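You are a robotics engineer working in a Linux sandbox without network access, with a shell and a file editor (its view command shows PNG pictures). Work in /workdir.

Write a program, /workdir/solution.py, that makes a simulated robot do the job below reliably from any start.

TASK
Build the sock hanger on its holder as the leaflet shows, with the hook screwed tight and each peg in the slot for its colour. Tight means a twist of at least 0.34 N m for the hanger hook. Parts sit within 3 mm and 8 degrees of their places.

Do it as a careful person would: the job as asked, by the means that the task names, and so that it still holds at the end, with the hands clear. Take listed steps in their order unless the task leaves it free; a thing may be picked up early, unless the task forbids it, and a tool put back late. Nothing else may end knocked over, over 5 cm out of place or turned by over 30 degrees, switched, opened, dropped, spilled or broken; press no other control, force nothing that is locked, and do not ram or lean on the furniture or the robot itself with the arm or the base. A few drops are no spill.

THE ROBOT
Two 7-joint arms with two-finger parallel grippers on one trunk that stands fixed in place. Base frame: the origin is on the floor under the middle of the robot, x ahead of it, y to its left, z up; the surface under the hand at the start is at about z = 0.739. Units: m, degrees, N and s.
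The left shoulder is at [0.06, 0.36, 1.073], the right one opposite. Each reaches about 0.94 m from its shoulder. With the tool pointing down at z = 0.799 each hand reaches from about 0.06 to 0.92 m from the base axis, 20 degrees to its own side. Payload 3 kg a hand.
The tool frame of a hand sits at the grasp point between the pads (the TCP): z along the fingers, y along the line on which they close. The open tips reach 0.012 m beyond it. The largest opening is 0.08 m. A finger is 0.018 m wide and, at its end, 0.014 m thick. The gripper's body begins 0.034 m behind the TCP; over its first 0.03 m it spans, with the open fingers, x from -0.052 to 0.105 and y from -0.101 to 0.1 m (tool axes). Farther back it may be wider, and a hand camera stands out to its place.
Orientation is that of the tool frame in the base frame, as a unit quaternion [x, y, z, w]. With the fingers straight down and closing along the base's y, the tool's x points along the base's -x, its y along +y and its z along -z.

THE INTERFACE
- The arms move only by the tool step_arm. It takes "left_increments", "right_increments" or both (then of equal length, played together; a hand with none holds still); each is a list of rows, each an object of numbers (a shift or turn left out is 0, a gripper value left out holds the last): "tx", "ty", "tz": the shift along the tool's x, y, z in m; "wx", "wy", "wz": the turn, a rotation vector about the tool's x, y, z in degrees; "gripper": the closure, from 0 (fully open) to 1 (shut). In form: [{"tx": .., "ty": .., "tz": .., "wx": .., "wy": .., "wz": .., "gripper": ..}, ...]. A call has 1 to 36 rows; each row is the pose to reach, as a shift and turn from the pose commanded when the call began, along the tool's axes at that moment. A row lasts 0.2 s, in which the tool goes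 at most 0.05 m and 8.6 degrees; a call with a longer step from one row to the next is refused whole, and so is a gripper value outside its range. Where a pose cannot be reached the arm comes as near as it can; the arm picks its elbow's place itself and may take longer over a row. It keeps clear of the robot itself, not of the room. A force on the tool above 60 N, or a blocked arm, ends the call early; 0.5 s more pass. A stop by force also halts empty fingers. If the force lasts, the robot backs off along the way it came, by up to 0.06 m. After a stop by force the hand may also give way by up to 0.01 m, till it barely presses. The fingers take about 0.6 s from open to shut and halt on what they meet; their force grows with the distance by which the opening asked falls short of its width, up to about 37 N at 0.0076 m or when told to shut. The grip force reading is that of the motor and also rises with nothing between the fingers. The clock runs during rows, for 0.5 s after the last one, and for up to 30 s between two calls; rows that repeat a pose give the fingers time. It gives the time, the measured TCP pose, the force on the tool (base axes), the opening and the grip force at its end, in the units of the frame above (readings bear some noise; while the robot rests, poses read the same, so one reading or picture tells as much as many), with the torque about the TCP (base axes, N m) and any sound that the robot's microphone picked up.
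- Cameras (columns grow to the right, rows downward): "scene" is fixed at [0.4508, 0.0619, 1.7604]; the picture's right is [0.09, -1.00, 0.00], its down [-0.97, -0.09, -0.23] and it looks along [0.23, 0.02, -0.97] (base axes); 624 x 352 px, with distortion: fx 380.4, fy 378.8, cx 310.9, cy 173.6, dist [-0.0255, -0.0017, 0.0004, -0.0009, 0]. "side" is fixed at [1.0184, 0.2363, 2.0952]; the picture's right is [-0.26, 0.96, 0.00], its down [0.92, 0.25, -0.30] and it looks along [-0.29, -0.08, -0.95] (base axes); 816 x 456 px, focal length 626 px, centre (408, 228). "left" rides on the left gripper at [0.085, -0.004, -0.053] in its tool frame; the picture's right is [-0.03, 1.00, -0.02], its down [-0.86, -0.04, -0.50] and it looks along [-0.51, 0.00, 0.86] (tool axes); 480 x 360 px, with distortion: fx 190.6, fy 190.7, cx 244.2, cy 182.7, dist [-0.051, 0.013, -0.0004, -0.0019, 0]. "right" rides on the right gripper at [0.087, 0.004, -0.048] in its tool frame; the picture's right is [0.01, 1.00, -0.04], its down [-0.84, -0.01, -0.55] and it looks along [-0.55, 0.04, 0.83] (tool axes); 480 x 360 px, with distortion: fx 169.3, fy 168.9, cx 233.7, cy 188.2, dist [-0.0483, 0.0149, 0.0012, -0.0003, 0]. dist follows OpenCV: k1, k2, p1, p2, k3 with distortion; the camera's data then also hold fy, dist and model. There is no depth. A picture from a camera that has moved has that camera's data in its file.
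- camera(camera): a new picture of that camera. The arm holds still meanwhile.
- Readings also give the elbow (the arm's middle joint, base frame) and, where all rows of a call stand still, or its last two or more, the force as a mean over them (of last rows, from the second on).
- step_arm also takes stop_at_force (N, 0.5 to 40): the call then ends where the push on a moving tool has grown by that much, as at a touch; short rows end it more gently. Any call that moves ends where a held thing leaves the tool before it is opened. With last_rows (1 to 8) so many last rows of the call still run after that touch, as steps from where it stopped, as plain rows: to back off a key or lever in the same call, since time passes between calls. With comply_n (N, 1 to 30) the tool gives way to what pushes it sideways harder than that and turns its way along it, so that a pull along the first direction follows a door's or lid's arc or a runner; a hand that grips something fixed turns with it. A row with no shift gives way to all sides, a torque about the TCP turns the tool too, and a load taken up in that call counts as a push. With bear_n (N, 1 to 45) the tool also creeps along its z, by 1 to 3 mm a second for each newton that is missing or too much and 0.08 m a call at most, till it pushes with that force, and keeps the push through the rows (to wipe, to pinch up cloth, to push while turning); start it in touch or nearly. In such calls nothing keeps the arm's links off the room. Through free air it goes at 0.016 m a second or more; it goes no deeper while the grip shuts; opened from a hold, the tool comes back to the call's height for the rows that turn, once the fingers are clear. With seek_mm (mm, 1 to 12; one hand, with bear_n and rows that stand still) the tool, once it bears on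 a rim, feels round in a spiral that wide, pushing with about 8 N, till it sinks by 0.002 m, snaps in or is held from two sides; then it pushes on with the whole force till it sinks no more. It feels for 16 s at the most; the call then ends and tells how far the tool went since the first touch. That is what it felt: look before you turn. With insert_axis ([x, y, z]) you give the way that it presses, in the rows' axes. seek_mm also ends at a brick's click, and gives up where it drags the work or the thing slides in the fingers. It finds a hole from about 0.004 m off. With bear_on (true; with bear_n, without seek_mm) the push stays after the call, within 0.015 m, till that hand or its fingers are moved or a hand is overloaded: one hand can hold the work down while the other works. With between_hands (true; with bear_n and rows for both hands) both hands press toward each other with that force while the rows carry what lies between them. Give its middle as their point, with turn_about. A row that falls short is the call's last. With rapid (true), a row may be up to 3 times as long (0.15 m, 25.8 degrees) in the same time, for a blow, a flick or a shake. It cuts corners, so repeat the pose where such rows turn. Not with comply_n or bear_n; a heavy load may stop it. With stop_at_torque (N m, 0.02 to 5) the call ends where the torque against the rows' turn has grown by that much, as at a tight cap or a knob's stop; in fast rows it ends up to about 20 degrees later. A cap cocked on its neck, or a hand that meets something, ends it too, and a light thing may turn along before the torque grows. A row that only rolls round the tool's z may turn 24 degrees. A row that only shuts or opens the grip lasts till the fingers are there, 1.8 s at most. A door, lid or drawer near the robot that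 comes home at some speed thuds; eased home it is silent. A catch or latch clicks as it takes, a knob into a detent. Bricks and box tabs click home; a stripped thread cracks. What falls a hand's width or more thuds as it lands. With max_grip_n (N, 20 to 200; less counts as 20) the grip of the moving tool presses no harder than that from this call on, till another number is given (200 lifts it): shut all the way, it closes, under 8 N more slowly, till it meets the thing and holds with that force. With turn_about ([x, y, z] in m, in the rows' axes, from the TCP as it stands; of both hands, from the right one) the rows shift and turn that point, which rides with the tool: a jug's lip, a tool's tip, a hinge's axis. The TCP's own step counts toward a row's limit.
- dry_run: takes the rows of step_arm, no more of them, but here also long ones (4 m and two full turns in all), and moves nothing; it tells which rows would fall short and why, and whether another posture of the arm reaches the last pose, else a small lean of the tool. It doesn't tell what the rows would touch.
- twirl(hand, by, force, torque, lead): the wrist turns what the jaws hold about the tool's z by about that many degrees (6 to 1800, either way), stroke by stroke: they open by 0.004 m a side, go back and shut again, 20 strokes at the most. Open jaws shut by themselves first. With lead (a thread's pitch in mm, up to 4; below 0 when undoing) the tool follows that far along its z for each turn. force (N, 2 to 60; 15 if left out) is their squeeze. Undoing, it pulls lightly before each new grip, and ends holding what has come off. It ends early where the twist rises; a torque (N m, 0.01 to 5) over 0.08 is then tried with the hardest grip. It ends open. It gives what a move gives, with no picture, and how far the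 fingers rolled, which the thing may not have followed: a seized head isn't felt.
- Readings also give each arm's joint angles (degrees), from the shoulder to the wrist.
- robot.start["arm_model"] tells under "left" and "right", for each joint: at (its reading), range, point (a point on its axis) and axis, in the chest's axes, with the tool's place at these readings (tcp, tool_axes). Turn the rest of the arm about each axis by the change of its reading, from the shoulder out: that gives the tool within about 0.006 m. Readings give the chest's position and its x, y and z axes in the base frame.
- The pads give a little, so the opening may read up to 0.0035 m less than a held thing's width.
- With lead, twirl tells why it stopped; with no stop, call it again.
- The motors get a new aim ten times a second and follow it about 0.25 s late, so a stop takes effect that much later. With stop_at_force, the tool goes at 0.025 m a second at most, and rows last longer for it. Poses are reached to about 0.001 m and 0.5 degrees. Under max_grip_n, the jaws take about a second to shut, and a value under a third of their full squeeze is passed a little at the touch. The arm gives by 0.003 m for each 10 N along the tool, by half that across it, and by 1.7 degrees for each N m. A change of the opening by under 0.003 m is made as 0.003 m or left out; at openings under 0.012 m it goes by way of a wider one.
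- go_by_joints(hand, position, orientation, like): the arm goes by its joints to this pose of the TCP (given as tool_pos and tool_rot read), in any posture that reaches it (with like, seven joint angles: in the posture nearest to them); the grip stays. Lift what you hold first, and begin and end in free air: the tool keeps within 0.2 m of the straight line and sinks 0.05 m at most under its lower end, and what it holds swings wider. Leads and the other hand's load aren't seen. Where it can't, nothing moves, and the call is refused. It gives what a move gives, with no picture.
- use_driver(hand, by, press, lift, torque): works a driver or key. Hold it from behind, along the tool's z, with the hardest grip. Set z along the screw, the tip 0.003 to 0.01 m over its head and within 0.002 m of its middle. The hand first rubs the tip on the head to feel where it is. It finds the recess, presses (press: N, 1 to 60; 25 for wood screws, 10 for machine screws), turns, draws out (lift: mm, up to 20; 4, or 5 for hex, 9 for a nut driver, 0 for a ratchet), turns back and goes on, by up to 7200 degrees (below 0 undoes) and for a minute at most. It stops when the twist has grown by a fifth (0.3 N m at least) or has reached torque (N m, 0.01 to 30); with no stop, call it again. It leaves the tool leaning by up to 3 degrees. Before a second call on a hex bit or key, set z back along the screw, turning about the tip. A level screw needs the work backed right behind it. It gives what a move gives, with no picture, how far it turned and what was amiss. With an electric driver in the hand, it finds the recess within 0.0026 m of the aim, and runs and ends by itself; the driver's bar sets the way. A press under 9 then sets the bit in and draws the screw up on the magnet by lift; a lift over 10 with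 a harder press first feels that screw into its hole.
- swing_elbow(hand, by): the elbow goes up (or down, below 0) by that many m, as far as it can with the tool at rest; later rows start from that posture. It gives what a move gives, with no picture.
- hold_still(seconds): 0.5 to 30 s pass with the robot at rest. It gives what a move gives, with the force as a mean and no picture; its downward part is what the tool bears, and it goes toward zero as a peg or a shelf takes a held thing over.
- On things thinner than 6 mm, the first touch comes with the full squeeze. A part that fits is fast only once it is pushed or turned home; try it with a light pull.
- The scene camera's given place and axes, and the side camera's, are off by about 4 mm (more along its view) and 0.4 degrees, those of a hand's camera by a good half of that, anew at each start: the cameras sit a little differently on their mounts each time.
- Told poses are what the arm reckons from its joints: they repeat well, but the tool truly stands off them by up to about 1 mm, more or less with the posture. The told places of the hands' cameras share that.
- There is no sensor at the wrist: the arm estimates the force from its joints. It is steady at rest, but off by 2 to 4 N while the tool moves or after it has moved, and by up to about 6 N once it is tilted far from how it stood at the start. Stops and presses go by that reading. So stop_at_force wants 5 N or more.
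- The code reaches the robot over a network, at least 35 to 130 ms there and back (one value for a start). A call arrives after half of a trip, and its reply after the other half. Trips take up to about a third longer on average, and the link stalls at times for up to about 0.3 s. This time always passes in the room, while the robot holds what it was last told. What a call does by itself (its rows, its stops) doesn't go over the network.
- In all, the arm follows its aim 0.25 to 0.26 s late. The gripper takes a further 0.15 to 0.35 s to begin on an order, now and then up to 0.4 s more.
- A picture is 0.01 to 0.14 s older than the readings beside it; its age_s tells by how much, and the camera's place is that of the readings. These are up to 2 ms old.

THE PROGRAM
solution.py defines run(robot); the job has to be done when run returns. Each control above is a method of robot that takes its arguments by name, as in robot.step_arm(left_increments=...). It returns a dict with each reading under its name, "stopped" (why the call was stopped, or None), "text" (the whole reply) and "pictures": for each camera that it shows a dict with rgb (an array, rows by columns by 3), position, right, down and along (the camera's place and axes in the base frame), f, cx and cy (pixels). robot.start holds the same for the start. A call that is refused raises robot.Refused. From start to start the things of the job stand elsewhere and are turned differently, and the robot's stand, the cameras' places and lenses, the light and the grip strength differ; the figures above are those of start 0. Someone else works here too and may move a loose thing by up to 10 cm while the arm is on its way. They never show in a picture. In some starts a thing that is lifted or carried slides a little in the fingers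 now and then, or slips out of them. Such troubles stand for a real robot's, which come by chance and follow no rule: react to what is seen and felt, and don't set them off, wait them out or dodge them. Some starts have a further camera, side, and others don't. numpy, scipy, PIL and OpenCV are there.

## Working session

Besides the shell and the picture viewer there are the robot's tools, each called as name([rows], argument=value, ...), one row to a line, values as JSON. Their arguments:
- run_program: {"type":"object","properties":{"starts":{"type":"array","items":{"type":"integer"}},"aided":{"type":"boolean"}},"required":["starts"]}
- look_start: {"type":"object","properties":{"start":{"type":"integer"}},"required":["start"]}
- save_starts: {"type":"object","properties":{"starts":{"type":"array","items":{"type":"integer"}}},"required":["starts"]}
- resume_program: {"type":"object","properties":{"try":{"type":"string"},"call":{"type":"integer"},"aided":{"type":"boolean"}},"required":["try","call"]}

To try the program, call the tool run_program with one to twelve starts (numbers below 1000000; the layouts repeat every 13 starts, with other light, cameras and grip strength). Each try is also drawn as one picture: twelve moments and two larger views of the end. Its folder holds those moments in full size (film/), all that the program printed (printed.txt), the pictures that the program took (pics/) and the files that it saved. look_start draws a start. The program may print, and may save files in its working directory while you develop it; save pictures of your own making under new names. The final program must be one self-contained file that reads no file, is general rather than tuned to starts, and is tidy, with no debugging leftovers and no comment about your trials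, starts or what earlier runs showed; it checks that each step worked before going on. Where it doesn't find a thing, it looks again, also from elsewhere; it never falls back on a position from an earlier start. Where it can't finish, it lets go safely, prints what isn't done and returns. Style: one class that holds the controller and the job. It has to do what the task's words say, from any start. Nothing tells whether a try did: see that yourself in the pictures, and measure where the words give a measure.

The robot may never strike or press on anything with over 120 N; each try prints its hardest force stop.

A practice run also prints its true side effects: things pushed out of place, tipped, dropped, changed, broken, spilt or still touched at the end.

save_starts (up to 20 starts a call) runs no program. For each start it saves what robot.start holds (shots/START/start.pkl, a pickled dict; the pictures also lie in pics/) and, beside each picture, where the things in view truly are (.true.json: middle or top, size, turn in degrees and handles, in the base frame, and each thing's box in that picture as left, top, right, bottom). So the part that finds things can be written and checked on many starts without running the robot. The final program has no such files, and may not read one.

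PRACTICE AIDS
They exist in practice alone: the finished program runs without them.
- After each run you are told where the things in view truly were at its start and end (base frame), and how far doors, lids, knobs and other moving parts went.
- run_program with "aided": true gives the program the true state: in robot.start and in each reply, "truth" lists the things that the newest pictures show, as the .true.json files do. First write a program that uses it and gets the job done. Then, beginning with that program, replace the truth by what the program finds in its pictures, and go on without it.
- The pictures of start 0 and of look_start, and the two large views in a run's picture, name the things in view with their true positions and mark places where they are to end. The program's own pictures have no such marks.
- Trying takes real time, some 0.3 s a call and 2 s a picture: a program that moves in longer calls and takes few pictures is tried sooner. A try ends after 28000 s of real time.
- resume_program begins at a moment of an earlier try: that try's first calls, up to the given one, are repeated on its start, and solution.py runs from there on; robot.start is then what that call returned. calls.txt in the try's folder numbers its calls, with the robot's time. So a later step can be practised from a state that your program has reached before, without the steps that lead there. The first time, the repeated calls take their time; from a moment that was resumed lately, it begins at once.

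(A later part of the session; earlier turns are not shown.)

```bash
cd /workdir && cat src/p5*.py
```

```text
# ----------------------------------------------------------------- reach and clearance

def posture(hand, tools):
    """Roughly how an arm with its elbow up stands for each of the tool poses."""
    axes, shoulder = tools[..., :3, :3], SHOULDER * (1, SIDES[hand], 1)
    flange = tools[..., :3, 3] - WRIST_BACK * axes[..., 2]
    home = unit((shoulder - flange) * (1, 1, 0))
    offset = unit(np.einsum("...i,...ij->...j", home, axes) * (1, 1, 0))
    wrist = flange + WRIST_OFFSET * np.einsum("...ij,...j->...i", axes, offset)
    stretch = np.linalg.norm(shoulder - wrist, axis=-1)
    corner = np.arccos(np.clip((FOREARM ** 2 + stretch ** 2 - UPPER_ARM ** 2) / (2 * FOREARM * stretch), -1, 1))
    rise = np.arcsin((shoulder - wrist)[..., 2] / stretch)
    slope = np.arctan2(-axes[..., 2, 2], -(home * axes[..., 2]).sum(-1))
    roll = SIDES[hand] * np.degrees(np.arctan2(offset[..., 1], offset[..., 0]))
    return Record(shoulder=shoulder, wrist=wrist, stretch=stretch, roll=wrapped(roll - ROLL_MIDDLE),
                  bend=np.degrees(slope - corner - rise) - 12,
                  sideways=np.degrees(np.arcsin(np.abs(np.cross(home, axes[..., 2])[..., 2]).clip(0, 1))))


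def strain(hand, tools):
    """How awkward tool poses are for an arm; infinite where it can't take them."""
    arm = posture(hand, tools)
    lean = np.degrees(np.arccos(-tools[..., 2, 2].clip(-1, 1)))
    roll_left = ROLL_RANGE - np.abs(arm.roll) - 0.4 * arm.sideways
    cost = lean / 15 + 4 * ramp(arm.stretch, 0.685, 0.717) + ramp(roll_left, 90, 0) + 2 * ramp(arm.bend, 5, -30)
    return np.where((arm.stretch < 0.717) & (roll_left > 8) & (arm.bend > -30), cost, np.inf)


def route(hand, start, end, step=0.04, turn_step=8.0):
    """Tool poses from start to end along a line, turning the way round that the wrist can."""
    lean = angle_between(start[:3, 2], end[:3, 2])
    axis = unit(np.cross(Z, end[:3, 2] @ start[:3, :3]))
    twist = heading((inverse(start @ turn(axis, lean)) @ end)[:3, 0])
    expected = SIDES[hand] * (posture(hand, start).roll - posture(hand, end).roll)
    twist = expected + wrapped(twist - expected)
    way = end[:3, 3] - start[:3, 3]
    count = int(max(np.linalg.norm(way) / step, np.hypot(lean, twist) / turn_step)) + 1
    return [shift(t * way) @ start @ turn(axis, t * lean) @ turn(Z, t * twist)
            for t in np.arange(1, count + 1) / count]


def rows_for(origin, poses):
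    """The rows for step_arm; their rotation vectors run on beyond half a turn."""
    rows, last = [], np.zeros(3)
    for pose in poses:
        step = inverse(origin) @ pose
        vector = rotation_of(step)
        last = min((vector, vector - 360 * unit(vector)), key=lambda v: np.linalg.norm(v - last))
        rows.append(dict(zip(("tx", "ty", "tz", "wx", "wy", "wz"), np.r_[step[:3, 3], last].tolist())))
    return rows


def surface_points(boxes, spacing):
    points = []
    for low, high in boxes:
        steps = [np.linspace(a, b, int((b - a) / spacing) + 2) for a, b in zip(low, high)]
        grid = np.array(list(product(*steps)))
        points.append(grid[((grid == low) | (grid == high)).any(1)])
    return np.vstack(points)


@lru_cache(maxsize=None)
def hand_points():
    """Points on a shut hand in its tool frame, how they move as it opens, and the room to keep under them."""
    fingers = surface_points(finger_boxes(0.01 * MM), 7 * MM)
    body = np.vstack([surface_points(MM * np.array(HAND_FRONT), 10 * MM),
                      surface_points(MM * np.array(HAND_BACK), 25 * MM)])
    points, counts = np.vstack([fingers, body]), (len(fingers), len(body))
    return points, np.sign(points[:, 1]) * np.repeat((0.5, 0), counts), MM * np.repeat((0.5, 5), counts)


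@lru_cache(maxsize=None)
def part_points(kind):
    shape = model(kind)
    return np.vstack([shape.corners, shape.points[::3]])


def cells_of(points):
    return (points[..., :2] - AREA[0]) / MM


def relief(parts, table, scale):
    """Height maps of the table with the parts on it, which are widened by each of the margins."""
    heights = np.full(np.int32(cells_of(AREA[1])), table, np.float32)
    pieces = [piece for part in parts for piece in np.split(
        apply(part.pose, scale * model(part.kind).corners), model(part.kind).piece_ends)]
    for piece in sorted(pieces, key=lambda piece: piece[:, 2].max()):
        hull = cv2.convexHull(np.int32(16 * cells_of(piece)[:, ::-1]))
        cv2.fillConvexPoly(heights, hull, piece[:, 2].max(), shift=4)
    maps = []
    for more in np.diff([0, *MARGIN_COSTS]):
        heights = cv2.dilate(heights, cv2.getStructuringElement(cv2.MORPH_ELLIPSE, (2 * int(more) + 1,) * 2))
        maps.append(heights)
    return np.array(maps)


def depth_in(heights, points):
    """How far points lie under a height map, or under each of several."""
    cells = np.int32(cells_of(points) + 0.5).clip(0, np.array(heights.shape[-2:]) - 1)
    return heights[..., cells[..., 0], cells[..., 1]] - points[..., 2]


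def placed(poses, points):
    return points @ poses[:, :3, :3].transpose(0, 2, 1) + poses[:, None, :3, 3]


def lift_needed(hand, tools, openings, heights):
    """How far each tool pose has to go up for hand and forearm to clear a height map."""
    points, spread, room = hand_points()
    points = placed(tools, points) + spread[:, None] * np.reshape(openings, (-1, 1, 1)) * tools[:, None, :3, 1]
    arm = posture(hand, tools)
    disc = 0.035 * np.array(list(product(range(-2, 3), range(-2, 3), [-2])))
    forearm = [(arm.wrist + back * unit(arm.shoulder - arm.wrist))[:, None] + disc for back in (0.0, 0.13)]
    return np.maximum((depth_in(heights, points) + room).max(-1), depth_in(heights, np.hstack(forearm)).max(-1))


def pose_costs(hand, tools, openings, maps):
    """The strain of tool poses plus a price for little room; infinite where they can't be taken."""
    costs, openings = np.full(len(tools), np.inf), np.broadcast_to(openings, len(tools))
    level = (np.abs(tools[:, 2, 1]) < 0.38) & (tools[:, 2, 2] < -0.2)
    costs[level] = np.maximum(strain(hand, tools[level]), strain(hand, shift(0.08 * Z) @ tools[level]))
    possible = np.flatnonzero(np.isfinite(costs))
    for first in range(0, len(possible), 40):
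        some = possible[first:first + 40]
        touching = lift_needed(hand, tools[some], openings[some], maps) > 0
        costs[some] += np.where(touching.T, list(MARGIN_COSTS.values()), 0).max(1)
    return costs + 10 * np.abs(tools[:, 2, 1])


def way_free(part, scale, roofs, walls, centre):
    """The shift, away from the centre if it can be, that brings a part out from under other things, or None."""
    points = apply(part.pose, scale * part_points(part.kind)) + DRAG_HEIGHT * Z
    outward = heading(points.mean(0) - centre)
    for length, angle in sorted(product(range(0, 150, 10), range(-120, 121, 15)), key=lambda way: way[0] + abs(way[1]) / 2):
        way = length * MM * turn(Z, outward + angle)[:3, 0]
        if depth_in(roofs, points + way).max() < 0:
            blocked = [np.sum(depth_in(walls, points + share * way) > 0) for share in np.linspace(0, 1, 20)]
            if max(blocked) == blocked[0]:
                return way + 4 * MM * unit(way)
    return None


# -------------------------------------------------------------------------------- grips

def faces_of(kind):
    """The sides from which a part can be taken, in mm.

    Each has a frame (z outward, y along the closing line), its height in that frame, the part's width,
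    the slack of the open fingers, the places along x and the depths for the pads, and the tool's pitches.
    """
    s, wide = SIZE, range(-60, 61, 15)
    if kind == "hub":
        half = (s.hub_top - s.hub_bottom) / 2
        return [(turn(Z, yaw) @ shift((s.hub_top - half) * Z) @ turn(Y, side), s.hub / 2 if side % 180 else half,
                 s.hub, 16, (0,) if side % 180 else (0, -14, 14), (14, 8), wide)
                for yaw, side in product(range(0, 360, 90), repeat=2) if yaw < 180]
    if kind == "arm":
        across = s.arm_top - s.arm_bottom, s.arm_width
        return [(shift((s.arm_top - across[0] / 2) * Z - 20 * X) @ turn(X, 90 * side), across[side % 2] / 2,
                 across[1 - side % 2], 15, (-15, 20, 55) if side else range(-15, 76, 15), (13, 7.5),
                 wide if side else range(-60, 61, 10)) for side in range(4)]
    if kind == "hook":
        ring = shift(s.ring_at * Z)
        return ([(ring @ turn(Y, angle), s.ring, s.wire, 19, (0,), (13,), (-30, 0, 30)) for angle in range(-105, 121, 15)]
                + [(ring @ turn(Z, yaw) @ turn(Y, 90), s.wire / 2, 2 * s.ring + s.wire, 16, (0,), (13, 10, 8),
                    range(-40, 41, 5)) for yaw in (90, 270)])
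    heads = [shift(s.head_height / 2 * Z) @ turn(Z, yaw) for yaw in range(0, 360, 15)]
    return ([(head, s.head_height / 2, s.head - 1, 9, (0,), (9.3,), range(-40, 41, 10)) for head in heads[:12]]
            + [(head @ turn(Y, 90), s.head / 2, s.head - 1, 12, (0,), (16.5,), range(-60, 61, 5)) for head in heads])


def grip_set(poses, widths, openings, prices):
    return Record(poses=np.array(poses), widths=np.array(widths), openings=np.array(openings), prices=np.array(prices))


@lru_cache(maxsize=None)
def firm_grips(kind, scale):
    """The grips in which a part lies flat between the pads: tool poses in its frame, widths, openings and prices."""
    options, points = [], scale * part_points(kind)
    for frame, top, width, slack, places, depths, pitches in faces_of(kind):
        boxes = np.vstack([finger_boxes(MM * (scale * width + 3)), grown(MM * np.array(HAND_FRONT + HAND_BACK), 3 * MM)])
        for x, depth, yaw, pitch in product(places, depths, (0, 180), pitches):
            grip = scaled(frame, scale * MM) @ dipped(pointing_down(MM * (scale * (x * X + top * Z) - depth * Z), yaw, pitch))
            local = apply(inverse(grip), points)[:, None]
            if not ((local > boxes[:, 0]) & (local < boxes[:, 1])).all(-1).any():
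                options.append((grip, scale * MM * width, MM * (scale * width + slack), abs(x) / 20 + (depth < depths[0])))
    return grip_set(*zip(*options))


def rough_grips(part, scale):
    """Grips that only get some of a part between the fingers, enough to bring it to a free spot; no width is known."""
    options, lowest = [], lowest_of(part, scale)
    heights = relief([part], lowest - 0.1, scale)[1]
    leans = np.array([dipped(pointing_down(0 * Z, yaw, pitch) @ turn(X, roll))
                      for yaw, pitch, roll in product(range(0, 360, 15), range(-60, 61, 15), (0, -15, 15))])
    for point, opening in product(apply(part.pose, scale * MM * np.array(SPINE[part.kind])), (0.024, 0.044, 0.076)):
        tools = shift([*point[:2], max(point[2] - 7 * MM, lowest + MM)]) @ leans
        fingers = placed(tools, surface_points(finger_boxes(opening), 7 * MM))
        options += [(inverse(part.pose) @ tool, np.nan, opening, 50 * opening + 30 * gap(tool, part.pose)[0])
                    for tool in tools[depth_in(heights, fingers).max(1) < 0]]
    return grip_set(*zip(*options))


def dipped(tool):
    """The pose in which the lowest corner of the pads is as high as the given tool point."""
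    return shift(MM * (np.abs(tool[2, :3]) @ (9, 20, 12)) * Z) @ tool


def ways_in(kind):
    """The poses, in the frame of its place, in which a part may be let go; a peg may stand proud at first."""
    count = 12 if kind == "hook" else SYMMETRY[kind]
    heights = (0, 9 * MM, 14 * MM, PUSH_FIT_LENGTH) if kind == "peg" else (0,)
    return [shift(height * Z) @ turn(Z, 360 * n / count) for height in heights for n in range(count)]


def free_spots(part, maps, ground, centre, scale):
    """Poses on free spots of the table round the centre in which a part can be put down on its way."""
    room = cv2.distanceTransform(ground & (maps[0] < centre[2] + MM), cv2.DIST_L2, 3)
    spots = level_grid(centre[2], 0.01).reshape(-1, 3)
    merits = depth_in(room, spots * (1, 1, 0)).clip(0, 100) - 120 * np.linalg.norm(spots - centre, axis=1)
    poses, points, resting = [], scale * part_points(part.kind), ways_to_rest(part, scale)
    for hand in HANDS * 3:
        in_reach = np.linalg.norm((spots - SHOULDER * (1, SIDES[hand], 1))[:, :2], axis=1) < 0.73
        best = spots[np.where(in_reach, merits, -np.inf).argmax()]
        poses += [shift(best) @ turn(Z, yaw) @ pose for yaw, pose in product(range(0, 360, 30), resting)]
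        merits[np.linalg.norm(spots - best, axis=1) < 0.1] = -np.inf
    return [pose for pose in poses if depth_in(room, apply(pose, points) * (1, 1, 0)).min() > 15]


def ways_to_rest(part, scale):
    """Poses over the origin in which to put a part down: about as it lies, upright, and on the way to upright."""
    poses = [scaled(pose, scale) for pose in rests(part.kind)]
    nearest = min((twin for pose in poses for twin in twins(part.kind, pose)), key=lambda pose: tilt_between(pose, part.pose))
    if part.kind == "peg" or nearest[2, 2] > 0.999:
        return [nearest]
    return [nearest] + [pose for pose in poses if pose[2, 2] > 0.7 or part.kind != "hook" and abs(pose[2, 0]) > 0.999]


def ways_down(part, rest, scale):
    """The poses, in the frame of a resting pose, from which a part tips into it when let go."""
    corners, ups, ways = scale * model(part.kind).corners, [rest[2, :3]], []
    if 3 < tilt_between(rest, part.pose) < tilt_between(ways_to_rest(part, scale)[0], part.pose) + 1:
        ups.append(part.pose[2, :3])
    if part.kind == "hook" and rest[2, 2] > 0.999:
        ups += [apply(turn(Z, yaw) @ turn(Y, 30), Z) for yaw in range(0, 360, 90)]
    for up in ups:
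        pivot = corners[np.argmin(corners @ up)]
        tilt = turn(unit(np.cross(up, ups[0])), angle_between(up, ups[0]))
        ways.append(shift(pivot + np.min((corners - pivot) @ ups[0]) * ups[0]) @ tilt @ shift(-pivot))
    return ways


def lowest_of(part, scale):
    return apply(part.pose, scale * model(part.kind).corners)[:, 2].min()


def holding_costs(poses, grips, maps):
    """Costs by pose of the part, hand and grip."""
    return np.reshape([[pose_costs(hand, pose @ grips.poses, grips.openings, maps) + grips.prices / 2 for hand in HANDS]
                       for pose in poses], (-1, len(HANDS), len(grips.poses)))


def ending_costs(ends, grips, maps):
    """Holding costs for pairs of a place and a way in, plus a price for letting go short of the place."""
    costs = holding_costs([pose_of(place) @ way for place, way in ends], grips, maps)
    return costs + np.reshape([300 * np.linalg.norm(way[:3, 3]) for _, way in ends], (-1, 1, 1))


def fitting_costs(kind, ends, grips):
    """Pegs are best held from above and across their slot; the hook along its axis, for a long first stroke."""
    if kind != "hook":
        off_axis = np.linalg.norm(grips.poses[:, :2, 3], axis=1) > MM
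        return (kind == "peg") * (3 * REGRIP_COST * off_axis + 1.5 * np.abs(grips.poses[:, 0, 1]))
    tools = np.reshape([pose_of(place) @ way for place, way in ends], (-1, 1, 4, 4)) @ grips.poses
    costs = np.stack([np.abs(SIDES[hand] * posture(hand, tools).roll - 90) / 40 for hand in HANDS], 1)
    return np.where((grips.poses[:, 2, 2] < -0.999) & (np.abs(grips.poses[:, 0, 3]) < MM), costs, np.inf)


def new_place(local, on=None, depth=0.0, part=None, **names):
    """Where a part goes: it sinks in by depth, at the pose local of the part that fills the place it is on."""
    return Record(local=local, on=on, depth=depth, part=part, **names)


def pose_of(place):
    if place.on is None:
        return place.local
    return (pose_of(place.on) if place.on.part is None else place.on.part.pose) @ place.local


def stand_in(seat):
    return new_part(seat.kind, pose_of(seat))


def onward_costs(goal_costs, stops, stop_costs):
    """For each stop, what the cheapest chain of moves from there to a goal costs."""
    first = {}
    taking = stop_costs[[first.setdefault(id(place), number) for number, (place, _) in enumerate(stops)]]
    onward = np.full(len(stops), np.inf)
    for _ in range(4):
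        ends = np.vstack([goal_costs, stop_costs + onward[:, None, None]])
        onward = (taking + ends.min(0)).min((1, 2)) + REGRIP_COST
    return onward


def cheapest_move(part, grips, ends, costs, rival=Record(cost=np.inf)):
    """The move with the least of the costs by end, hand and grip, unless the rival is as cheap."""
    if costs.min(initial=np.inf) >= rival.cost:
        return rival
    end, hand, grip = np.unravel_index(costs.argmin(), costs.shape)
    return Record(cost=costs.min(), part=part, hand=HANDS[hand], grip=grips.poses[grip], width=grips.widths[grip],
                  opening=grips.openings[grip], rough=np.isnan(grips.widths[grip]), place=ends[end][0], way=ends[end][1])
```

```bash
cd /workdir && cat src/p1_geom.py && sed -n 1,80p src/p2_shapes.py
```

```text
"""Builds the sock hanger on its holder: hub, four arms, hook and twelve pegs.

Poses are 4 x 4 matrices in the base frame, lengths are metres and angles degrees.
Every part has a small solid model. Its pose comes from fitting the model's edges to
pictures of the hand cameras; grips are chosen by reach and clearance.
"""
from contextlib import suppress
from functools import lru_cache
from itertools import permutations, product
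from types import SimpleNamespace as Record

import cv2
import numpy as np
from numpy.linalg import inv as inverse
from scipy import ndimage
from scipy.optimize import linear_sum_assignment
from scipy.spatial.transform import Rotation

HANDS = ("left", "right")
SIDES = {"left": 1, "right": -1}
X, Y, Z = np.eye(3)
MM = 0.001
FULL_OPENING = 0.08
PIXEL_OFFSET = 0.5
TABLE_HEIGHT = 0.739
TABLE_SIDES = np.array(list(product((-0.07, 0.2), (-0.57, 0.57), [0])))
AREA = np.array([[0.40, -0.70], [1.20, 0.76]])

SHOULDER = np.array([0.06, 0.36, 1.073])
UPPER_ARM, FOREARM, WRIST_OFFSET, WRIST_BACK = 0.3266, 0.3928, 0.088, 0.207
ROLL_MIDDLE, ROLL_RANGE = -45.0, 164.0

# Boxes round the gripper's body, its camera and the wrist, in mm in the tool frame.
HAND_FRONT = [((-19, -101, -50), (19, 101, -34)), ((-52, -28, -80), (-19, 28, -35)),
              ((62, -24, -80), (108, 24, -33))]
HAND_BACK = [((-26, -102, -75), (26, 102, -55)), ((-32, -104, -106), (32, 104, -75)),
             ((30, -24, -110), (108, 24, -80)), ((-52, -52, -250), (52, 52, -106))]
MARGIN_COSTS = {1: np.inf, 3: 6.0, 6: 2.0, 12: 0.7}
REGRIP_COST = 6.0
ROUGH_COST = 45.0
MOST_MOVES = 60
DRAG_HEIGHT = 10 * MM
CLEAR_HEIGHT = 0.14

GIVE_PER_NEWTON = 0.45 * MM
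PUSH_FIT_LENGTH = 27 * MM
PUSH_FIT_FORCE = 45.0
PROBES = MM * np.array([(0, 0), (0, 1.7), (0, -1.7), (0, 3.4), (0, -3.4), (7, 0), (-7, 0), (0, 5), (0, -5)])
SOCKET_PLAY = 2.85
THREAD_LEAD = 1.7 * MM
TIGHT_TWIST = 0.5
TIP_EDGE = MM * np.array([7, 0, 11.5])
CAMERA_IN_TOOL = np.array([0.085, 0.0, -0.05])
PARKED = np.array([0.55, 0.66, 1.06])
PARKED_JOINTS = [-31, 5, 0, 113, 0, 61, -31]
OVERVIEW = (("right", 0.62, -0.25), ("right", 0.60, 0.0), ("left", 0.62, 0.42), ("left", 0.62, 0.2), ("left", 0.60, 0.0))

# Sizes of the kit in mm; one common scale factor is measured at every start.
SIZE = Record(
    socket=41.63, socket_hole=27.79, socket_top=62.5, socket_depth=15.0,
    strip_width=28.37, strip_top=6.8,
    post_in=139.0, post_out=154.17, post_width=28.33, post_top=67.1,
    hub=51.63, hub_bottom=11.5, hub_top=29.45, spigot=26.8, stud=10.8, stud_top=53.0,
    hub_corner=4.34, hub_hole=10.1, hub_hole_at=17.12,
    arm_length=140.94, arm_width=21.07, arm_bottom=13.4, arm_top=22.55, foot=11.5,
    tenon=9.64, tenon_at=-64.73, arm_seat=17.15,
    slot_length=16.67, slot_width=10.81, slot_first=-22.82, slot_pitch=32.37,
    rack_length=148.7, rack_width=91.7, rack_top=78.5, rack_board=7.0,
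    rack_pitch=43.75, rack_row=45.8,
    head=19.3, head_height=10.6, neck=10.0, neck_width=15.2, neck_thickness=9.6,
    legs=15.5, legs_width=13.3, legs_thickness=8.4, jaws=56.0, jaws_width=9.0, peg_length=72.0, peg_tip=6.2,
    flange=50.8, flange_top=4.4, boss=28.9, boss_top=21.5,
    wire=7.2, ring=18.75, ring_at=54.5, ring_from=-33.7, stem_top=29.4,
    sheet_width=405.0, sheet_height=330.0, sheet_lean=30.0,
)
MIDDLE = {"hub": (0, 0, 19), "arm": (0, 0, 16), "hook": (0, 0, 16), "peg": (0, 0, -18)}
SYMMETRY = {"hub": 4, "arm": 1, "hook": 1, "peg": 2, "holder": 4, "rack": 2}
SPINE = {"hub": [(0, 0, 6), (0, 0, 26), (0, 0, 46)], "arm": [(x, 0, 18) for x in range(-63, 64, 21)],
         "hook": [(0, 0, 14), (18, 0, 54), (0, 0, 73), (-18, 0, 54)], "peg": [(0, 0, z) for z in range(6, -70, -18)]}
PLAN_VIEW = MM * np.array([0, -150, 62])
PEG_TINTS = {"red": (0.7, -0.3, -0.4), "yellow": (0.4, 0.25, -0.65), "blue": (-0.4, 0.03, 0.37)}


# ---------------------------------------------------------------------------- geometry

def unit(v):
    v = np.asarray(v, float)
    return v / np.maximum(np.linalg.norm(v, axis=-1, keepdims=True), 1e-12)


def shift(v):
    pose = np.eye(4)
    pose[:3, 3] = v
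    return pose


def turn(axis, degrees=1.0):
    pose = np.eye(4)
    pose[:3, :3] = cv2.Rodrigues(np.radians(np.asarray(axis, float) * degrees))[0]
    return pose


def apply(pose, points):
    return np.asarray(points, float) @ pose[:3, :3].T + pose[:3, 3]


def rotation_of(pose):
    """The rotation vector of a pose, in degrees."""
    return Rotation.from_matrix(pose[:3, :3]).as_rotvec(degrees=True)


def gap(a, b):
    """The distance and the angle between two poses."""
    cosine = (np.sum(a[:3, :3] * b[:3, :3]) - 1) / 2
    return np.linalg.norm(a[:3, 3] - b[:3, 3]), np.degrees(np.arccos(np.clip(cosine, -1, 1)))


def blend(a, b, share):
    step = inverse(a) @ b
    return a @ shift(share * step[:3, 3]) @ turn(rotation_of(step), share)


def angle_between(a, b):
    return np.degrees(np.arccos(np.clip(unit(a) @ unit(b), -1, 1)))


def tilt_between(a, b):
    """How much two poses of a part differ in which way is up."""
    return angle_between(a[2, :3], b[2, :3])


def heading(v):
    return np.degrees(np.arctan2(v[1], v[0]))


def wrapped(degrees, period=360.0):
    return (degrees + period / 2) % period - period / 2


def levelled(pose):
    return shift(pose[:3, 3]) @ turn(Z, heading(pose[:3, 0]))


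def pointing_down(position, yaw=0.0, pitch=0.0):
    """A tool pose; at yaw 0 its camera is on the robot's side, pitch points it ahead."""
    return shift(position) @ turn(Z, yaw) @ turn(Y, 180 - pitch)


# ------------------------------------------------------------------------- part models
# An edge sample is a row of: point, tangent, the normals of its two faces, the radius
# it is rounded with, and the widths of its two faces. Outlines of round bodies have no
# normals, and their radius is signed for the side.

def straight_edge(start, end, normals, widths, radius=0.0, trim=2.0, spacing=3.0):
    start, end = np.array(start, float), np.array(end, float)
    length = np.linalg.norm(end - start)
    along = (end - start) / length
    trim = min(trim, 0.35 * length)
    steps = np.linspace(trim, length - trim, max(2, int(round(length) / spacing)))
    inset = radius * (normals[0] + normals[1])
    return [np.r_[start + s * along - inset, along, normals[0], normals[1], radius, widths]
            for s in steps]


def box_edges(low, high, bevel=0.0, corner=0.0, spacing=3.0):
    bounds, axes, rows = np.array([low, high], float), np.eye(3), []
    extent = bounds[1] - bounds[0]
    for k, side_a, side_b in product(range(3), (0, 1), (0, 1)):
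        a, b = (k + 1) % 3, (k + 2) % 3
        start = bounds[0, k] * axes[k] + bounds[side_a, a] * axes[a] + bounds[side_b, b] * axes[b]
        normals = (2 * side_a - 1) * axes[a], (2 * side_b - 1) * axes[b]
        rows += straight_edge(start, start + extent[k] * axes[k], normals, extent[[b, a]],
                              corner if k == 2 else bevel, 2.0 + round(corner) / 2, spacing)
    return rows


def hole_edges(centre, length, width, depth, facing=1):
    rows = []
    for (across, along, a, b), side in product(((X, Y, length, width), (Y, X, width, length)), (-1, 1)):
        middle = np.array(centre, float) + side * across * a / 2
        rows += straight_edge(middle - along * b / 2, middle + along * b / 2,
                              (facing * Z, -side * across), (20, depth), spacing=2.0)
    return rows


def round_outline(start, end, radius, trim=1.5):
    return [row for side in (-1, 1)
            for row in straight_edge(start, end, (0 * Z, 0 * Z), (0, 0), side * radius, trim, 2.0)]


def cylinder_edges(diameter, bottom, top, bevel=0.8):
    rows = round_outline(bottom * Z, top * Z, diameter / 2)
    for angle in np.linspace(0, 2 * np.pi, 48 if diameter > 25 else 24, endpoint=False):
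        out = np.array([np.cos(angle), np.sin(angle), 0])
        for height, face in ((bottom, -Z), (top, Z)):
            point = out * diameter / 2 + height * Z - bevel * (out + face)
            rows.append(np.r_[point, np.cross(Z, out), face, out, bevel, diameter, top - bottom])
    return rows


def block(length, width, bottom, top, x=0.0, y=0.0):
    return (x - length / 2, y - width / 2, bottom), (x + length / 2, y + width / 2, top)


def holder_model(s):
    post_at, post = (s.post_in + s.post_out) / 2, s.post_out - s.post_in
    boxes = [block(s.socket, s.socket, s.strip_top, s.socket_top),
             block(2 * s.post_out, s.strip_width, 0, s.strip_top),
             block(s.strip_width, 2 * s.post_out, 0, s.strip_top)]
    for side in (-1, 1):
        boxes += [block(post, s.post_width, 0, s.post_top, x=side * post_at),
                  block(s.post_width, post, 0, s.post_top, y=side * post_at)]
    edges = hole_edges(s.socket_top * Z, s.socket_hole, s.socket_hole, s.socket_depth)
    for number, box in enumerate(boxes):
        edges += [row for row in box_edges(*box, 0.5, 0.5, 8.0 if number in (1, 2) else 4.0)
                  if row[2] > box[0][2] + 1]
    return edges, boxes, [], []


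def hub_model(s):
    boxes = [block(s.hub, s.hub, s.hub_bottom, s.hub_top), block(s.spigot, s.spigot, 0, s.hub_bottom)]
    edges = box_edges(*boxes[0], 0.5, s.hub_corner) + box_edges(*boxes[1], 0.5, 1.0)
    for out in (X, Y, -X, -Y):
        edges += hole_edges(out * s.hub_hole_at + s.hub_top * Z, s.hub_hole, s.hub_hole, 13)
    edges += round_outline(s.hub_top * Z, s.stud_top * Z, s.stud / 2)
    return edges, boxes, [(s.stud / 2, s.hub_top, s.stud_top)], []
```

```bash
cd /workdir/dev && cat debug.py tl.py fin.py; OMP_NUM_THREADS=1 python3 tl.py 2 024 025 | head -60
```

```text
# ======== DEV ONLY ========
import pickle, time, copy, traceback
np.set_printoptions(precision=4, suppress=True, linewidth=200)
_log = open("log.txt", "w"); _depth = [0]; _B = [None]; _n = [0]
def L(*a):
    print("  " * _depth[0] + " ".join(str(x) for x in a), file=_log, flush=True)
def ps(p):
    return "(%.1f %.1f %.1f|y%.1f t%.1f)" % (*(p[:3, 3] * 1000), heading(p[:3, 0]), min(angle_between(p[:3, 2], Z), 999))
def brief(x):
    if isinstance(x, np.ndarray): return ps(x) if x.shape == (4, 4) else (str(x) if x.size < 7 else "arr")
    if isinstance(x, Record):
        if hasattr(x, "rgb"): return "view%s" % getattr(x, "n", "")
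        if hasattr(x, "name"): return x.name
        if hasattr(x, "depth"): return "station"
        if hasattr(x, "grip"): return "move[%.1f %s %s grip%s end%s final=%s]" % (x.cost, x.hand, brief(x.part), ps(x.grip), ps(pose_of(x.place) @ x.way), getattr(x.place, "name", "station"))
        if hasattr(x, "kind"): return "%s/%s%s" % (x.kind, getattr(x, "colour", ""), ps(x.pose))
        return str({k: brief(v) for k, v in vars(x).items()})
    if isinstance(x, (list, tuple)): return "[" + ",".join(brief(y) for y in x) + "]" if len(x) < 7 and not (len(x) > 2 and hasattr(x[0], "kind")) else "[%d]" % len(x)
    if isinstance(x, float): return "%.4g" % x
    return str(x)
def wrap(name):
    f = getattr(HangerBuilder, name)
    def g(self, *a, **k):
        L(name, *[brief(x) for x in a], *["%s=%s" % (x, brief(y)) for x, y in k.items()]); _depth[0] += 1; t = time.process_time()
        try: r = f(self, *a, **k)
        finally: _depth[0] -= 1
        t = time.process_time() - t
        if r is not None or t > 2: L("=" + name, brief(r), "cpu%.1f" % t if t > 2 else "")
        return r
    setattr(HangerBuilder, name, g)
QUIET = set("__init__ height_over push straighten tool opening play go rise others surroundings path_to arrived look plan hover with_pegs stations refit park grip holding free_parts built twist is_parked relax follow shows_colour taking_costs hemmed_in_by way_out rack_slots work build".split())
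for _name, _f in list(vars(HangerBuilder).items()):
    if callable(_f) and _name not in QUIET: wrap(_name)
_look = HangerBuilder.look
def look(self, hand):
    v = _look(self, hand); v.n = _n[0]; _n[0] += 1
    pickle.dump(dict(view=v, parts=self.parts, scale=self.scale, table=self.table, truth=self.robot.truth, state={k: x for k, x in vars(self).items() if k not in ("robot", "reading")}), open("v%03d.pkl" % v.n, "wb"))
    L("PIC", v.n, hand); return v
HangerBuilder.look = look
_fit = fit
def fit(body, views, scale, freedom, *a, **k):
    import sys
    p0 = body[0].pose.copy(); r = _fit(body, views, scale, freedom, *a, **k)
    _shares.append((r.share, r.count))
    if k.get("calibrate") and "self" in sys._getframe(1).f_locals:
        L("fit", body[0].kind, len(body), "share %.2f n%d" % (r.share, r.count), "d", (1000 * (body[0].pose - p0)[:3, 3]).round(1), rotation_of(body[0].pose @ inverse(p0)).round(1), ps(body[0].pose), true_of(body[0]))
        if k.get("calibrate"): L("scale %.4f" % r.scale, [((m[:3, 3] * 1000).round(1), rotation_of(m).round(2)) for m in _B[0].mounts.values()])
    return r
_shares = []
def said(name, part, p0):
    L(name, part.kind, "%.2f n%d /%d" % (*max(_shares), len(_shares)), "d", (1000 * (part.pose - p0)[:3, 3]).round(1), rotation_of(part.pose @ inverse(p0)).round(1), ps(part.pose), true_of(part))
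_refit = HangerBuilder.refit
def refit(self, body, *a, **k):
    p0 = body[0].pose.copy(); _shares.clear(); r = _refit(self, body, *a, **k); said("refit", body[0], p0); return r
HangerBuilder.refit = refit
_mh = measure_held
def measure_held(part, view, *a, **k):
    _shares.clear(); r = _mh(part, view, *a, **k); said("held", new_part(part.kind, view.tool @ r), part.pose); return r
def true_of(part):
    T = [x for x in _B[0].robot.truth or [] if part.kind in x["name"]]
    if not T: return ""
    c = _B[0].scale * model(part.kind).corners; c = apply(part.pose, (c.min(0) + c.max(0)) / 2)
    x = min(T, key=lambda x: np.linalg.norm(x["centre"] - c))
    return "TRUE d%s y%s t%s" % ((1000 * (x["centre"] - c)).round(1), x.get("yaw"), x.get("tilt"))
class Proxy:
    def __init__(s, r): s.r = r; s.start = r.start; s.Refused = r.Refused; s.truth = None; s.n = 0
    def __getattr__(s, name):
        def f(**k):
            d = getattr(s.r, name)(**k); s.n += 1
            if name == "camera": s.truth = d.get("truth"); return d
            if name == "dry_run": L("#%d dry" % s.n, d["text"][:150]); return d
            hs = [h for h in HANDS if h + "_increments" in k or k.get("hand") == h]
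            for h in hs:
                rows = k.get(h + "_increments", [{}]); o = {a: b for a, b in k.items() if "increments" not in a}
                L("#%d %s %s %dr" % (s.n, name if name != "step_arm" else "", h[0], len(rows)), "g%.0f" % (80 - 80 * rows[-1]["gripper"]) if "gripper" in rows[-1] else "", o or "",
                  (1000 * np.array(d[h + "_tool_pos"])).round(1), "F", d[h + "_ft_force"], "Tz", d[h + "_wrist_torque"][2], "w%.1f/%.0f" % (1000 * d[h + "_grip_width"], d[h + "_gripper_force"]),
                  "q", np.int32(d[h + "_joint angles"]), "t%.0f" % d["time_s"], ("STOP " + d["stopped"]) if d["stopped"] else "",
                  {a: b for a, b in d.items() if a not in s.start and "mean force" not in a and a != "truth" and "joints allow" not in a} or "")
            return d
        return f
def run(robot):
    b = _B[0] = HangerBuilder(Proxy(robot))
    try: b.work()
    except Exception: L(traceback.format_exc()); print(traceback.format_exc()[-200:])
def restore(self, run, n):
    d = pickle.load(open("/workdir/runs/%s/v%03d.pkl" % (run, n), "rb"))
    if "state" in d:
        self.__dict__.update(d["state"])
        for p in self.parts:
            if not hasattr(p, "carrier"): p.carrier = p.rack
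        return
    v = d["view"]; self.parts, self.scale, self.table = d["parts"], d["scale"], d["table"]
    self.mounts[v.hand][:] = v.mount; self.balances[v.hand][:] = v.balance; self.holder = self.parts[0]
from lib import *
import re
rows=[]
for run in sorted(sum([glob.glob('/workdir/runs/%s*'%p) for p in sys.argv[2:]],[])):
    t=open(run+'/log.txt').read().split('\n')
    for n,l in enumerate(t):
        m=re.match(r'\s*insert_peg move\[\S+ (\w)\w+ peg.*grip\(.*?\|y(\S+) t(\S+)\) end\((\S+) (\S+) (\S+)\|y(\S+) .*final=(\w+) peg of arm (\d)\] \((\S+) (\S+) (\S+)\|',l)
        if not m: continue
        target=np.float64(m.groups()[-3:]); yaw=float(m[7]); F=0; pos=None; tilts=[]; ev=''
        for k in t[n+1:n+200]:
            k=k.strip()
            if k.startswith('=sits') or k.startswith('=insert False'): break
            mm=re.match(r"#\d+ +\w \d+r +\{'stop_at_force.*?\} \[(.*?)\] F \[(.*?)\]",k)
            if mm and not tilts: pos=np.float64(mm[1].split()); f=eval(mm[2]); F=max(F,f[2]); last=f
            mm=re.match(r"refit peg .*TRUE d\[(.*)\] y\S+ t(\d+)",k)
            if mm and np.linalg.norm(np.float64(mm[1].split()))<12: tilts.append(int(mm[2])); d=np.float64(mm[1].split())
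            if k.startswith('push_home'): ev+='P'
            if k.startswith('feel_in'): ev+='f'
        if tilts:
            R=turn(Z,yaw)[:3,:3]
            rows.append((run[-11:],n+1,m[1],m[8][0]+m[9],'gy',m[2],'gt',m[3],'F',F,'dev',((pos-target)@R).round(1),'true',(d@R).round(1),ev,tilts))
print(len(rows),np.bincount([r[-1][-1] for r in rows]))
for r in rows:
    if max(r[-1])>=int(sys.argv[1]): print(*r)
from lib import *
for run in sorted(sum([glob.glob('/workdir/runs/%s*'%p) for p in sys.argv[1:]],[])):
    run=run.split('/')[-1]; b=builder(run)
    if not b.truth: continue
    P=[x for x in b.truth if 'peg' in x['name']]; A=[x for x in b.truth if 'arm' in x['name']]
    top=np.median([a['foot_top_z'][1] for a in A])
    print(run,len(P),'tilts',[x['tilt'] for x in P],'heights',[int(round(1000*(x['centre'][2]-top)+30.5)) for x in P])
214 [177  20   9   5   2   1]
024_start15 854 r y3 gy 135.0 gt 170.0 F 35.0 dev [ 0.9 -1.3  1.8] true [ 0.4  0.7 -1.9]  [2]
024_start15 1381 r b3 gy 180.0 gt 180.0 F 26.0 dev [ 0.4 -0.5  0. ] true [-1.3  0.8  0. ]  [3]
024_start17 825 r y3 gy 135.0 gt 170.0 F 30.2 dev [-2.6  2.2 14.5] true [-0.9  0.7 -0.2] P [4, 0]
024_start17 968 r b1 gy 150.0 gt 160.0 F 41.1 dev [ 5.3 -2.9 -0.3] true [ 0.1 -0.6 -0.2] Pf [10, 0]
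024_start17 1057 r b4 gy 15.0 gt 160.0 F 26.4 dev [0.5 3.7 9.1] true [ 1.5  1.5 -0.4] PfPfP [3, 10, 8, 0]
024_start17 1204 r b3 gy 180.0 gt 160.0 F 37.5 dev [ 0.9 -0.4  0.2] true [-0.6 -1.3 -1. ]  [2, 2]
024_start17 1870 r r3 gy 180.0 gt 180.0 F 25.3 dev [ 2.2 -1.5  7.3] true [ 0.5 -0.5 -0.6] P [8, 0]
024_start22 765 r y3 gy 150.0 gt 180.0 F 26.5 dev [-1.2  0.6 -0.7] true [ 1.2 -0.9  0.6]  [4]
024_start22 819 r y2 gy -150.0 gt 180.0 F 27.8 dev [-3.3 -3.1  5.5] true [-0.1 -1.2 -0.4] Pf [10, 0]
024_start22 907 r y1 gy 150.0 gt 180.0 F 27.4 dev [ 2.4 -1.  -0.9] true [ 0.8  0.5 -1.1]  [2]
024_start22 962 r y4 gy -150.0 gt 180.0 F 22.0 dev [ 0.9  1.  -0.2] true [-0.2  0.2 -0.9]  [2]
024_start22 1029 r b1 gy 135.0 gt 170.0 F 27.4 dev [ 1.8 -1.3  0.2] true [-0.7  1.2 -1.6]  [5]
024_start22 1137 r b3 gy 180.0 gt 180.0 F 28.3 dev [ 1.9 -0.7 -1.9] true [ 1.6 -0.6 -1.8] P [6, 0]
024_start24 1019 r b1 gy 180.0 gt 170.0 F 20.3 dev [-0.8  0.2 -0.8] true [ 0.9  0.9 -0.6]  [2, 2]
/024_start8 1129 r b3 gy 180.0 gt 180.0 F 20.2 dev [ 3.3 -1.3  9.1] true [ 0.2  0.4 -0.6] Pf [10, 0]
/025_start0 1256 l r2 gy -0.0 gt 180.0 F 30.7 dev [-0.  -0.9  0.1] true [-0.3 -0.9 -0.5]  [3]
025_start17 745 r y2 gy 135.0 gt 180.0 F 36.9 dev [ 0.4 -3.7 -0.2] true [-0.4 -1.  -0.7] P [5, 0]
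025_start17 822 r y3 gy -135.0 gt 180.0 F 27.5 dev [-2.5 -0.1 15.9] true [-0.6  0.9 -1. ] Pf [3, 0]
025_start17 920 r b1 gy 150.0 gt 160.0 F 35.7 dev [ 6.  -3.1  5.5] true [ 0.5 -1.1 -0.9] Pf [12, 0]
025_start17 1006 r b4 gy 15.0 gt 170.0 F 23.6 dev [1.7 3.1 4.9] true [ 1.3  1.1 -1.1] PfPfP [5, 8, 8, 0]
025_start17 1148 r b3 gy 180.0 gt 160.0 F 26.6 dev [-0.1 -0.8  1.1] true [ 1.2 -1.  -1.2] P [6, 0]
025_start17 1533 r r3 gy 180.0 gt 180.0 F 35.4 dev [ 1.3 -1.1  0.6] true [ 0.5 -0.3 -1.1] P [4, 0]
025_start24 858 r y3 gy -165.0 gt 170.0 F 26.8 dev [ 0.1 -0.8 -0.1] true [-1.3 -0.5  0.7]  [3]
025_start24 1089 r b2 gy 180.0 gt 180.0 F 27.3 dev [ 0.3  3.1 -0.9] true [0.3 0.5 0.4] fP [3, 0]
025_start24 1446 r r3 gy 180.0 gt 180.0 F 28.4 dev [ 1.7 -1.6 -0.9] true [ 1.1 -0.1  0. ] fP [6, 0]
025_start29 857 r y2 gy -135.0 gt 180.0 F 29.0 dev [-1.1 -1.4  0.8] true [1.9 1.7 0.3]  [3]
025_start29 968 l y1 gy -45.0 gt 180.0 F 35.4 dev [-2.2  2.3  0. ] true [-0.6 -0.1 -1.6]  [2]
025_start29 1089 r b2 gy 180.0 gt 170.0 F 3.1 dev [ 3.4  4.2 48.8] true [0.5 0.2 0. ] fPf [3, 3, 0]
025_start29 1258 r b3 gy 180.0 gt 180.0 F 30.5 dev [ 3.8 -0.2 14.9] true [ 0.4  0.2 -0.5] Pf [12, 12, 0]
025_start30 770 r y4 gy 150.0 gt 180.0 F 18.1 dev [0.9 0.3 0.4] true [ 1.6 -0.1 -0.9]  [2]
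025_start30 1069 r b4 gy 120.0 gt 160.0 F 8.3 dev [-0.8  0.5 -5.5] true [-0.9 -0.6 -1.7] P [4, 0]
025_start30 1320 r r4 gy 90.0 gt 150.0 F 13.0 dev [-0.7 -1.5 -4.4] true [-1.3 -1.4 -1.2] P [2, 0]
025_start34 858 r y3 gy 135.0 gt 170.0 F 26.1 dev [ 3.5 -2.8  9.9] true [ 0.4 -0.5 -0.4] Pf [10, 0]
025_start34 946 l y2 gy 45.0 gt 170.0 F 33.9 dev [-1.1 -0.6 -0.1] true [ 0.4 -0.2 -0.2]  [2]
025_start34 1079 l y4 gy -30.0 gt 180.0 F 40.7 dev [-2.3 -1.   0.2] true [ 1.7 -0.9 -0.8]  [3]
025_start34 1357 r b3 gy 180.0 gt 180.0 F 31.4 dev [ 1.  -0.1 -0.5] true [-0.3  0.   0.3]  [2]
025_start34 1587 l r2 gy -0.0 gt 180.0 F 38.7 dev [-0.7 -0.4  0.2] true [ 1.2 -0.5  0.1]  [4]
```

```bash
cd /workdir && cat dev/ln; dev/ln 025_start17 1006 1125 150 | grep -v "^ *[0-9]* *=\|PIC\|travel" | cut -c1-170 | head -90
```

```text
#!/bin/bash
# ln RUN FROM TO [WIDTH]
sed -n "$2,$3p" runs/$1/log.txt | sed 's/{"[a-z]* joints allow[^}]*}//; s/  */ /g; s/stop_at_force/saf/; s/ q \[[^]]*\]//; s/stopped in row \([0-9]*\) ([a-z]* hand): the force on the tool changed.*/r\1 force/' | grep -v "=travel True\|=look_at\|^ *plan \|^ *confirm \|=confirm True\|^ *aim \|^ *let_go\|^ *insert \|^ *shows_colour\|=shows_colour T\|=reach_for T\|carry_out\|^ *pick \|^ *next_move\|=pick T\|^ *reach_for\|^ *press \|^ *sits \|^ *deliver\|^ *lift_out" | cut -c1-${4:-170}
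 insert_peg move[5.2 right peg/blue(801.6 -27.7 905.8|y-39.0 t0.1) grip(0.0 0.0 14.7|y15.0 t170.0) end(801.8 -27.9 826.3|y-39.3 t0.0) final=blue peg o
 #379 r 11r {'saf': 7} [801.2 -27.7 867.9] F [0.2, -0.1, -0.4] Tz 0.21 w17.7/38 t803 
 #380 r 5r {'saf': 40.0} [803.8 -27.3 862.6] F [-2.2, -2.3, 23.6] Tz 0.11 w17.9/38 t804 
 #381 r 14r {'saf': 21.4} [805.1 -26.6 845.9] F [-3.8, 0.4, 2.3] Tz 0.26 w17.9/38 t808 STOP r14 force
 #382 r 1r g27 [805.8 -26.8 845.7] F [-1.5, 0.3, 2.3] Tz 0.21 w27.8/0 t808 
 #383 r 4r [805.8 -26.8 891.4] F [-0.3, 0.6, 0.1] Tz -0.02 w27.8/0 t810 
 height_in_place peg/blue(805.4 -26.5 831.2|y-38.9 t1.2) blue peg of arm 4 view62
 refit arm 0.80 n135 /8 d [ 1.5 1.4 -0. ] [0. 0. 1.3] (795.8 -20.5 803.7|y-38.0 t0.0) TRUE d[ 0.2 0.5 -1. ] y-38.0 t0
 refit peg 0.81 n43 /8 d [-1.9 0.4 -0.8] [-0.4 1.1 0.9] (803.5 -26.1 830.4|y-38.0 t0.0) TRUE d[-1.5 1.1 1.3] y-38.0 t5
 push_home peg/blue(803.5 -26.1 830.4|y-38.0 t0.0) blue peg of arm 4
 #385 r 20r g0 [807.9 -26.9 921.9] F [0.6, -1.0, 0.9] Tz 0.1 w0.0/29 t815 
 #386 r 4r g0 [807.5 -26. 895.4] F [-0.5, 0.3, 0.5] Tz 0.12 w0.0/30 t816 
 work_in right (807.2 -26.4 849.8|y180.0 t165.0) 45
 #387 r 9r {'saf': 40.0} [807.3 -25.6 857.2] F [-4.0, 0.7, 6.1] Tz 0.2 w0.0/29 t819 
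 #388 r 7r {'saf': 38.9} [807.9 -24.9 857. ] F [-7.8, -1.5, 24.8] Tz 0.3 w0.0/29 t821 
 #389 r 7r {'saf': 20.2} [808.7 -23.9 856.6] F [-13.0, -3.6, 40.7] Tz 0.42 w0.0/29 t823 
 #390 r 7r {'saf': 7.0} [810.5 -23.1 855. ] F [-0.1, 1.0, 2.8] Tz 0.1 w0.0/30 t824 STOP r5 force
 feel_in right
 #391 r 3r {'bear_n': 10, 'seek_mm': 4, 'insert_axis': [0.273494812736069, -0.009079463318848093, 0.9618306247735637]} [813.3 -17.9 853.7] F [-6.6, 3.
 #392 r 1r [813.7 -18.6 853.8] F [-5.3, 2.1, 5.5] Tz 0.1 w0.0/30 t842 
 #393 r 5r {'saf': 39.5} [814.7 -18.5 853.4] F [-7.6, 0.0, 17.3] Tz 0.14 w0.0/30 t844 
 #394 r 5r {'saf': 27.7} [815.5 -18.1 852.9] F [-9.4, -0.8, 29.2] Tz 0.06 w0.0/30 t845 
 #395 r 5r {'saf': 15.8} [816. -17.6 852.7] F [-12.9, -1.9, 41.4] Tz 0.07 w0.0/29 t847 
 #396 r 1r [816.3 -18.7 853. ] F [-3.2, 2.3, 5.0] Tz 0.15 w0.0/29 t848 
 #397 r 3r [807.6 -27.8 893.3] F [-0.3, -0.3, 1.3] Tz 0.0 w0.0/30 t849 
 look_at [ 0.8034 -0.0264 0.8263] 0.16 0
 #398 r 1r g80 [793.7 -27.2 914.1] F [-1.1, -0.9, 1.8] Tz 0.1 w80.1/0 t850 
 height_in_place peg/blue(803.5 -26.1 830.4|y-38.0 t0.0) blue peg of arm 4 view63
 refit arm 0.83 n201 /8 d [0.8 3. 0. ] [-0. -0. 2.7] (796.6 -17.5 803.7|y-35.3 t0.0) TRUE d[ 1.4 0.5 -1. ] y-35.0 t0
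 refit peg 0.53 n40 /8 d [0. 0. 0.] [ 0. -0. 0.] (803.5 -26.1 830.4|y-38.0 t0.0) TRUE d[-1.5 3.1 -1.7] y-36.0 t8
 refit arm 0.83 n201 /8 d [ 0. -0. 0.] [-0. -0. 0.] (796.6 -17.5 803.7|y-35.3 t0.0) TRUE d[ 1.4 0.5 -1. ] y-35.0 t0
 push_home peg/blue(803.5 -26.1 830.4|y-38.0 t0.0) blue peg of arm 4
 #400 r 1r g0 [808.6 -23.4 894.5] F [1.7, 0.0, 1.3] Tz 0.09 w0.0/29 t852 
 work_in right (808.2 -23.0 849.8|y180.0 t165.0) 45
 #401 r 9r {'saf': 40.0} [809.3 -24.5 853.8] F [-1.0, 0.4, 3.6] Tz 0.14 w0.0/30 t855 
 #402 r 5r {'saf': 40.0} [809.4 -24. 853.6] F [-3.8, -2.6, 16.6] Tz 0.21 w0.0/29 t856 
 #403 r 5r {'saf': 28.4} [810. -23.4 853.5] F [-8.9, -4.7, 30.5] Tz 0.29 w0.0/29 t858 
 #404 r 5r {'saf': 14.5} [810.3 -22.8 853. ] F [-12.6, -5.7, 43.1] Tz 0.29 w0.0/29 t859 
 #405 r 1r [810.4 -23.2 853.6] F [-3.5, 0.7, 6.1] Tz 0.01 w0.0/29 t860 
 feel_in right
 #406 r 3r {'bear_n': 10, 'seek_mm': 4, 'insert_axis': [0.272833575913997, -0.007373993848698073, 0.9620329849172016]} [812.3 -25.3 852.4] F [-0.4, -3
 #407 r 1r [812.2 -25.4 852.4] F [2.1, -1.7, 4.7] Tz 0.15 w0.0/29 t878 
 #408 r 5r {'saf': 40.0} [812.8 -24.4 852.2] F [-1.7, -3.8, 15.5] Tz 0.12 w0.0/29 t879 
 #409 r 5r {'saf': 29.5} [813.2 -24.1 852. ] F [-2.5, -4.8, 26.5] Tz 0.02 w0.0/29 t881 
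 #410 r 5r {'saf': 18.5} [814.4 -23.6 851.3] F [-3.3, -5.3, 37.0] Tz -0.01 w0.0/29 t882 
 #411 r 1r [814.3 -23.2 851.7] F [1.5, -2.9, 4.5] Tz 0.14 w0.0/29 t883 
 #412 r 3r [806. -21.4 891.8] F [-0.3, 0.2, 1.4] Tz 0.17 w0.0/30 t884 
 look_at [ 0.8044 -0.023 0.8263] 0.16 60
 #413 r 12r g80 [788.3 -48. 893.7] F [-0.5, 0.4, 0.4] Tz 0.03 w80.1/0 t887 
 height_in_place peg/blue(803.5 -26.1 830.4|y-38.0 t0.0) blue peg of arm 4 view64
 refit arm 0.87 n216 /8 d [-2. -2.8 0. ] [ 0. 0. -2.5] (794.6 -20.3 803.7|y-37.8 t0.0) TRUE d[ 0.4 0.3 -1. ] y-38.0 t0
 refit peg 0.54 n48 /8 d [0. 0. 0.] [ 0. -0. 0.] (803.5 -26.1 830.4|y-38.0 t0.0) TRUE d[-3.5 0.1 -3.7] y-38.0 t8
 refit arm 0.87 n217 /8 d [-0. -0. 0.] [0. 0. 0.] (794.6 -20.3 803.7|y-37.8 t0.0) TRUE d[ 0.4 0.3 -1. ] y-38.0 t0
 push_home peg/blue(803.5 -26.1 830.4|y-38.0 t0.0) blue peg of arm 4
 #415 r 12r g0 [804.8 -25.1 893.5] F [0.4, 0.5, 0.9] Tz 0.09 w0.0/25 t891 
 work_in right (805.9 -26.1 849.8|y180.0 t165.0) 45
 #416 r 9r {'saf': 40.0} [805. -25.5 853.4] F [0.2, -0.3, 3.5] Tz 0.05 w0.0/25 t894 
 #417 r 5r {'saf': 40.0} [805.7 -25. 852.4] F [-2.1, -1.5, 16.0] Tz 0.17 w0.0/25 t895 
 #418 r 5r {'saf': 29.0} [806.6 -24.4 852.4] F [-3.0, -2.6, 28.2] Tz 0.22 w0.0/25 t897 
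 #419 r 5r {'saf': 16.8} [806.1 -23.4 850.5] F [-11.3, -4.5, 38.0] Tz 0.25 w0.0/25 t898 
 #420 r 1r [805.7 -23.4 850.7] F [-0.7, -0.8, 7.6] Tz 0.08 w0.0/25 t899 
 #421 r 4r [805. -26. 893.3] F [0.3, 0.9, 1.1] Tz -0.08 w0.0/25 t900 
 look_at [ 0.8022 -0.0261 0.8263] 0.16 -60
 #422 r 5r g80 [767.9 -13.9 943.7] F [-0.5, 0.8, -0.6] Tz 0.13 w79.8/0 t902 
 height_in_place peg/blue(803.5 -26.1 830.4|y-38.0 t0.0) blue peg of arm 4 view65
 refit arm 0.85 n157 /8 d [ 1.8 2.8 -0. ] [-0. -0. 2.2] (796.4 -17.5 803.7|y-35.6 t0.0) TRUE d[ 1.6 -0.5 -1. ] y-36.0 t0
 refit peg 0.81 n48 /8 d [ 0.8 3.1 -3.6] [-0. -0. 2.4] (804.3 -23.0 826.8|y-35.6 t0.0) TRUE d[ 1.7 -0. -1.1] y-37.0 t0
advance [4]
 #424 r 14r g80 [ 833.3 -148.4 889.5] F [0.3, -0.8, 1.7] Tz -0.05 w79.8/0 t909 
```

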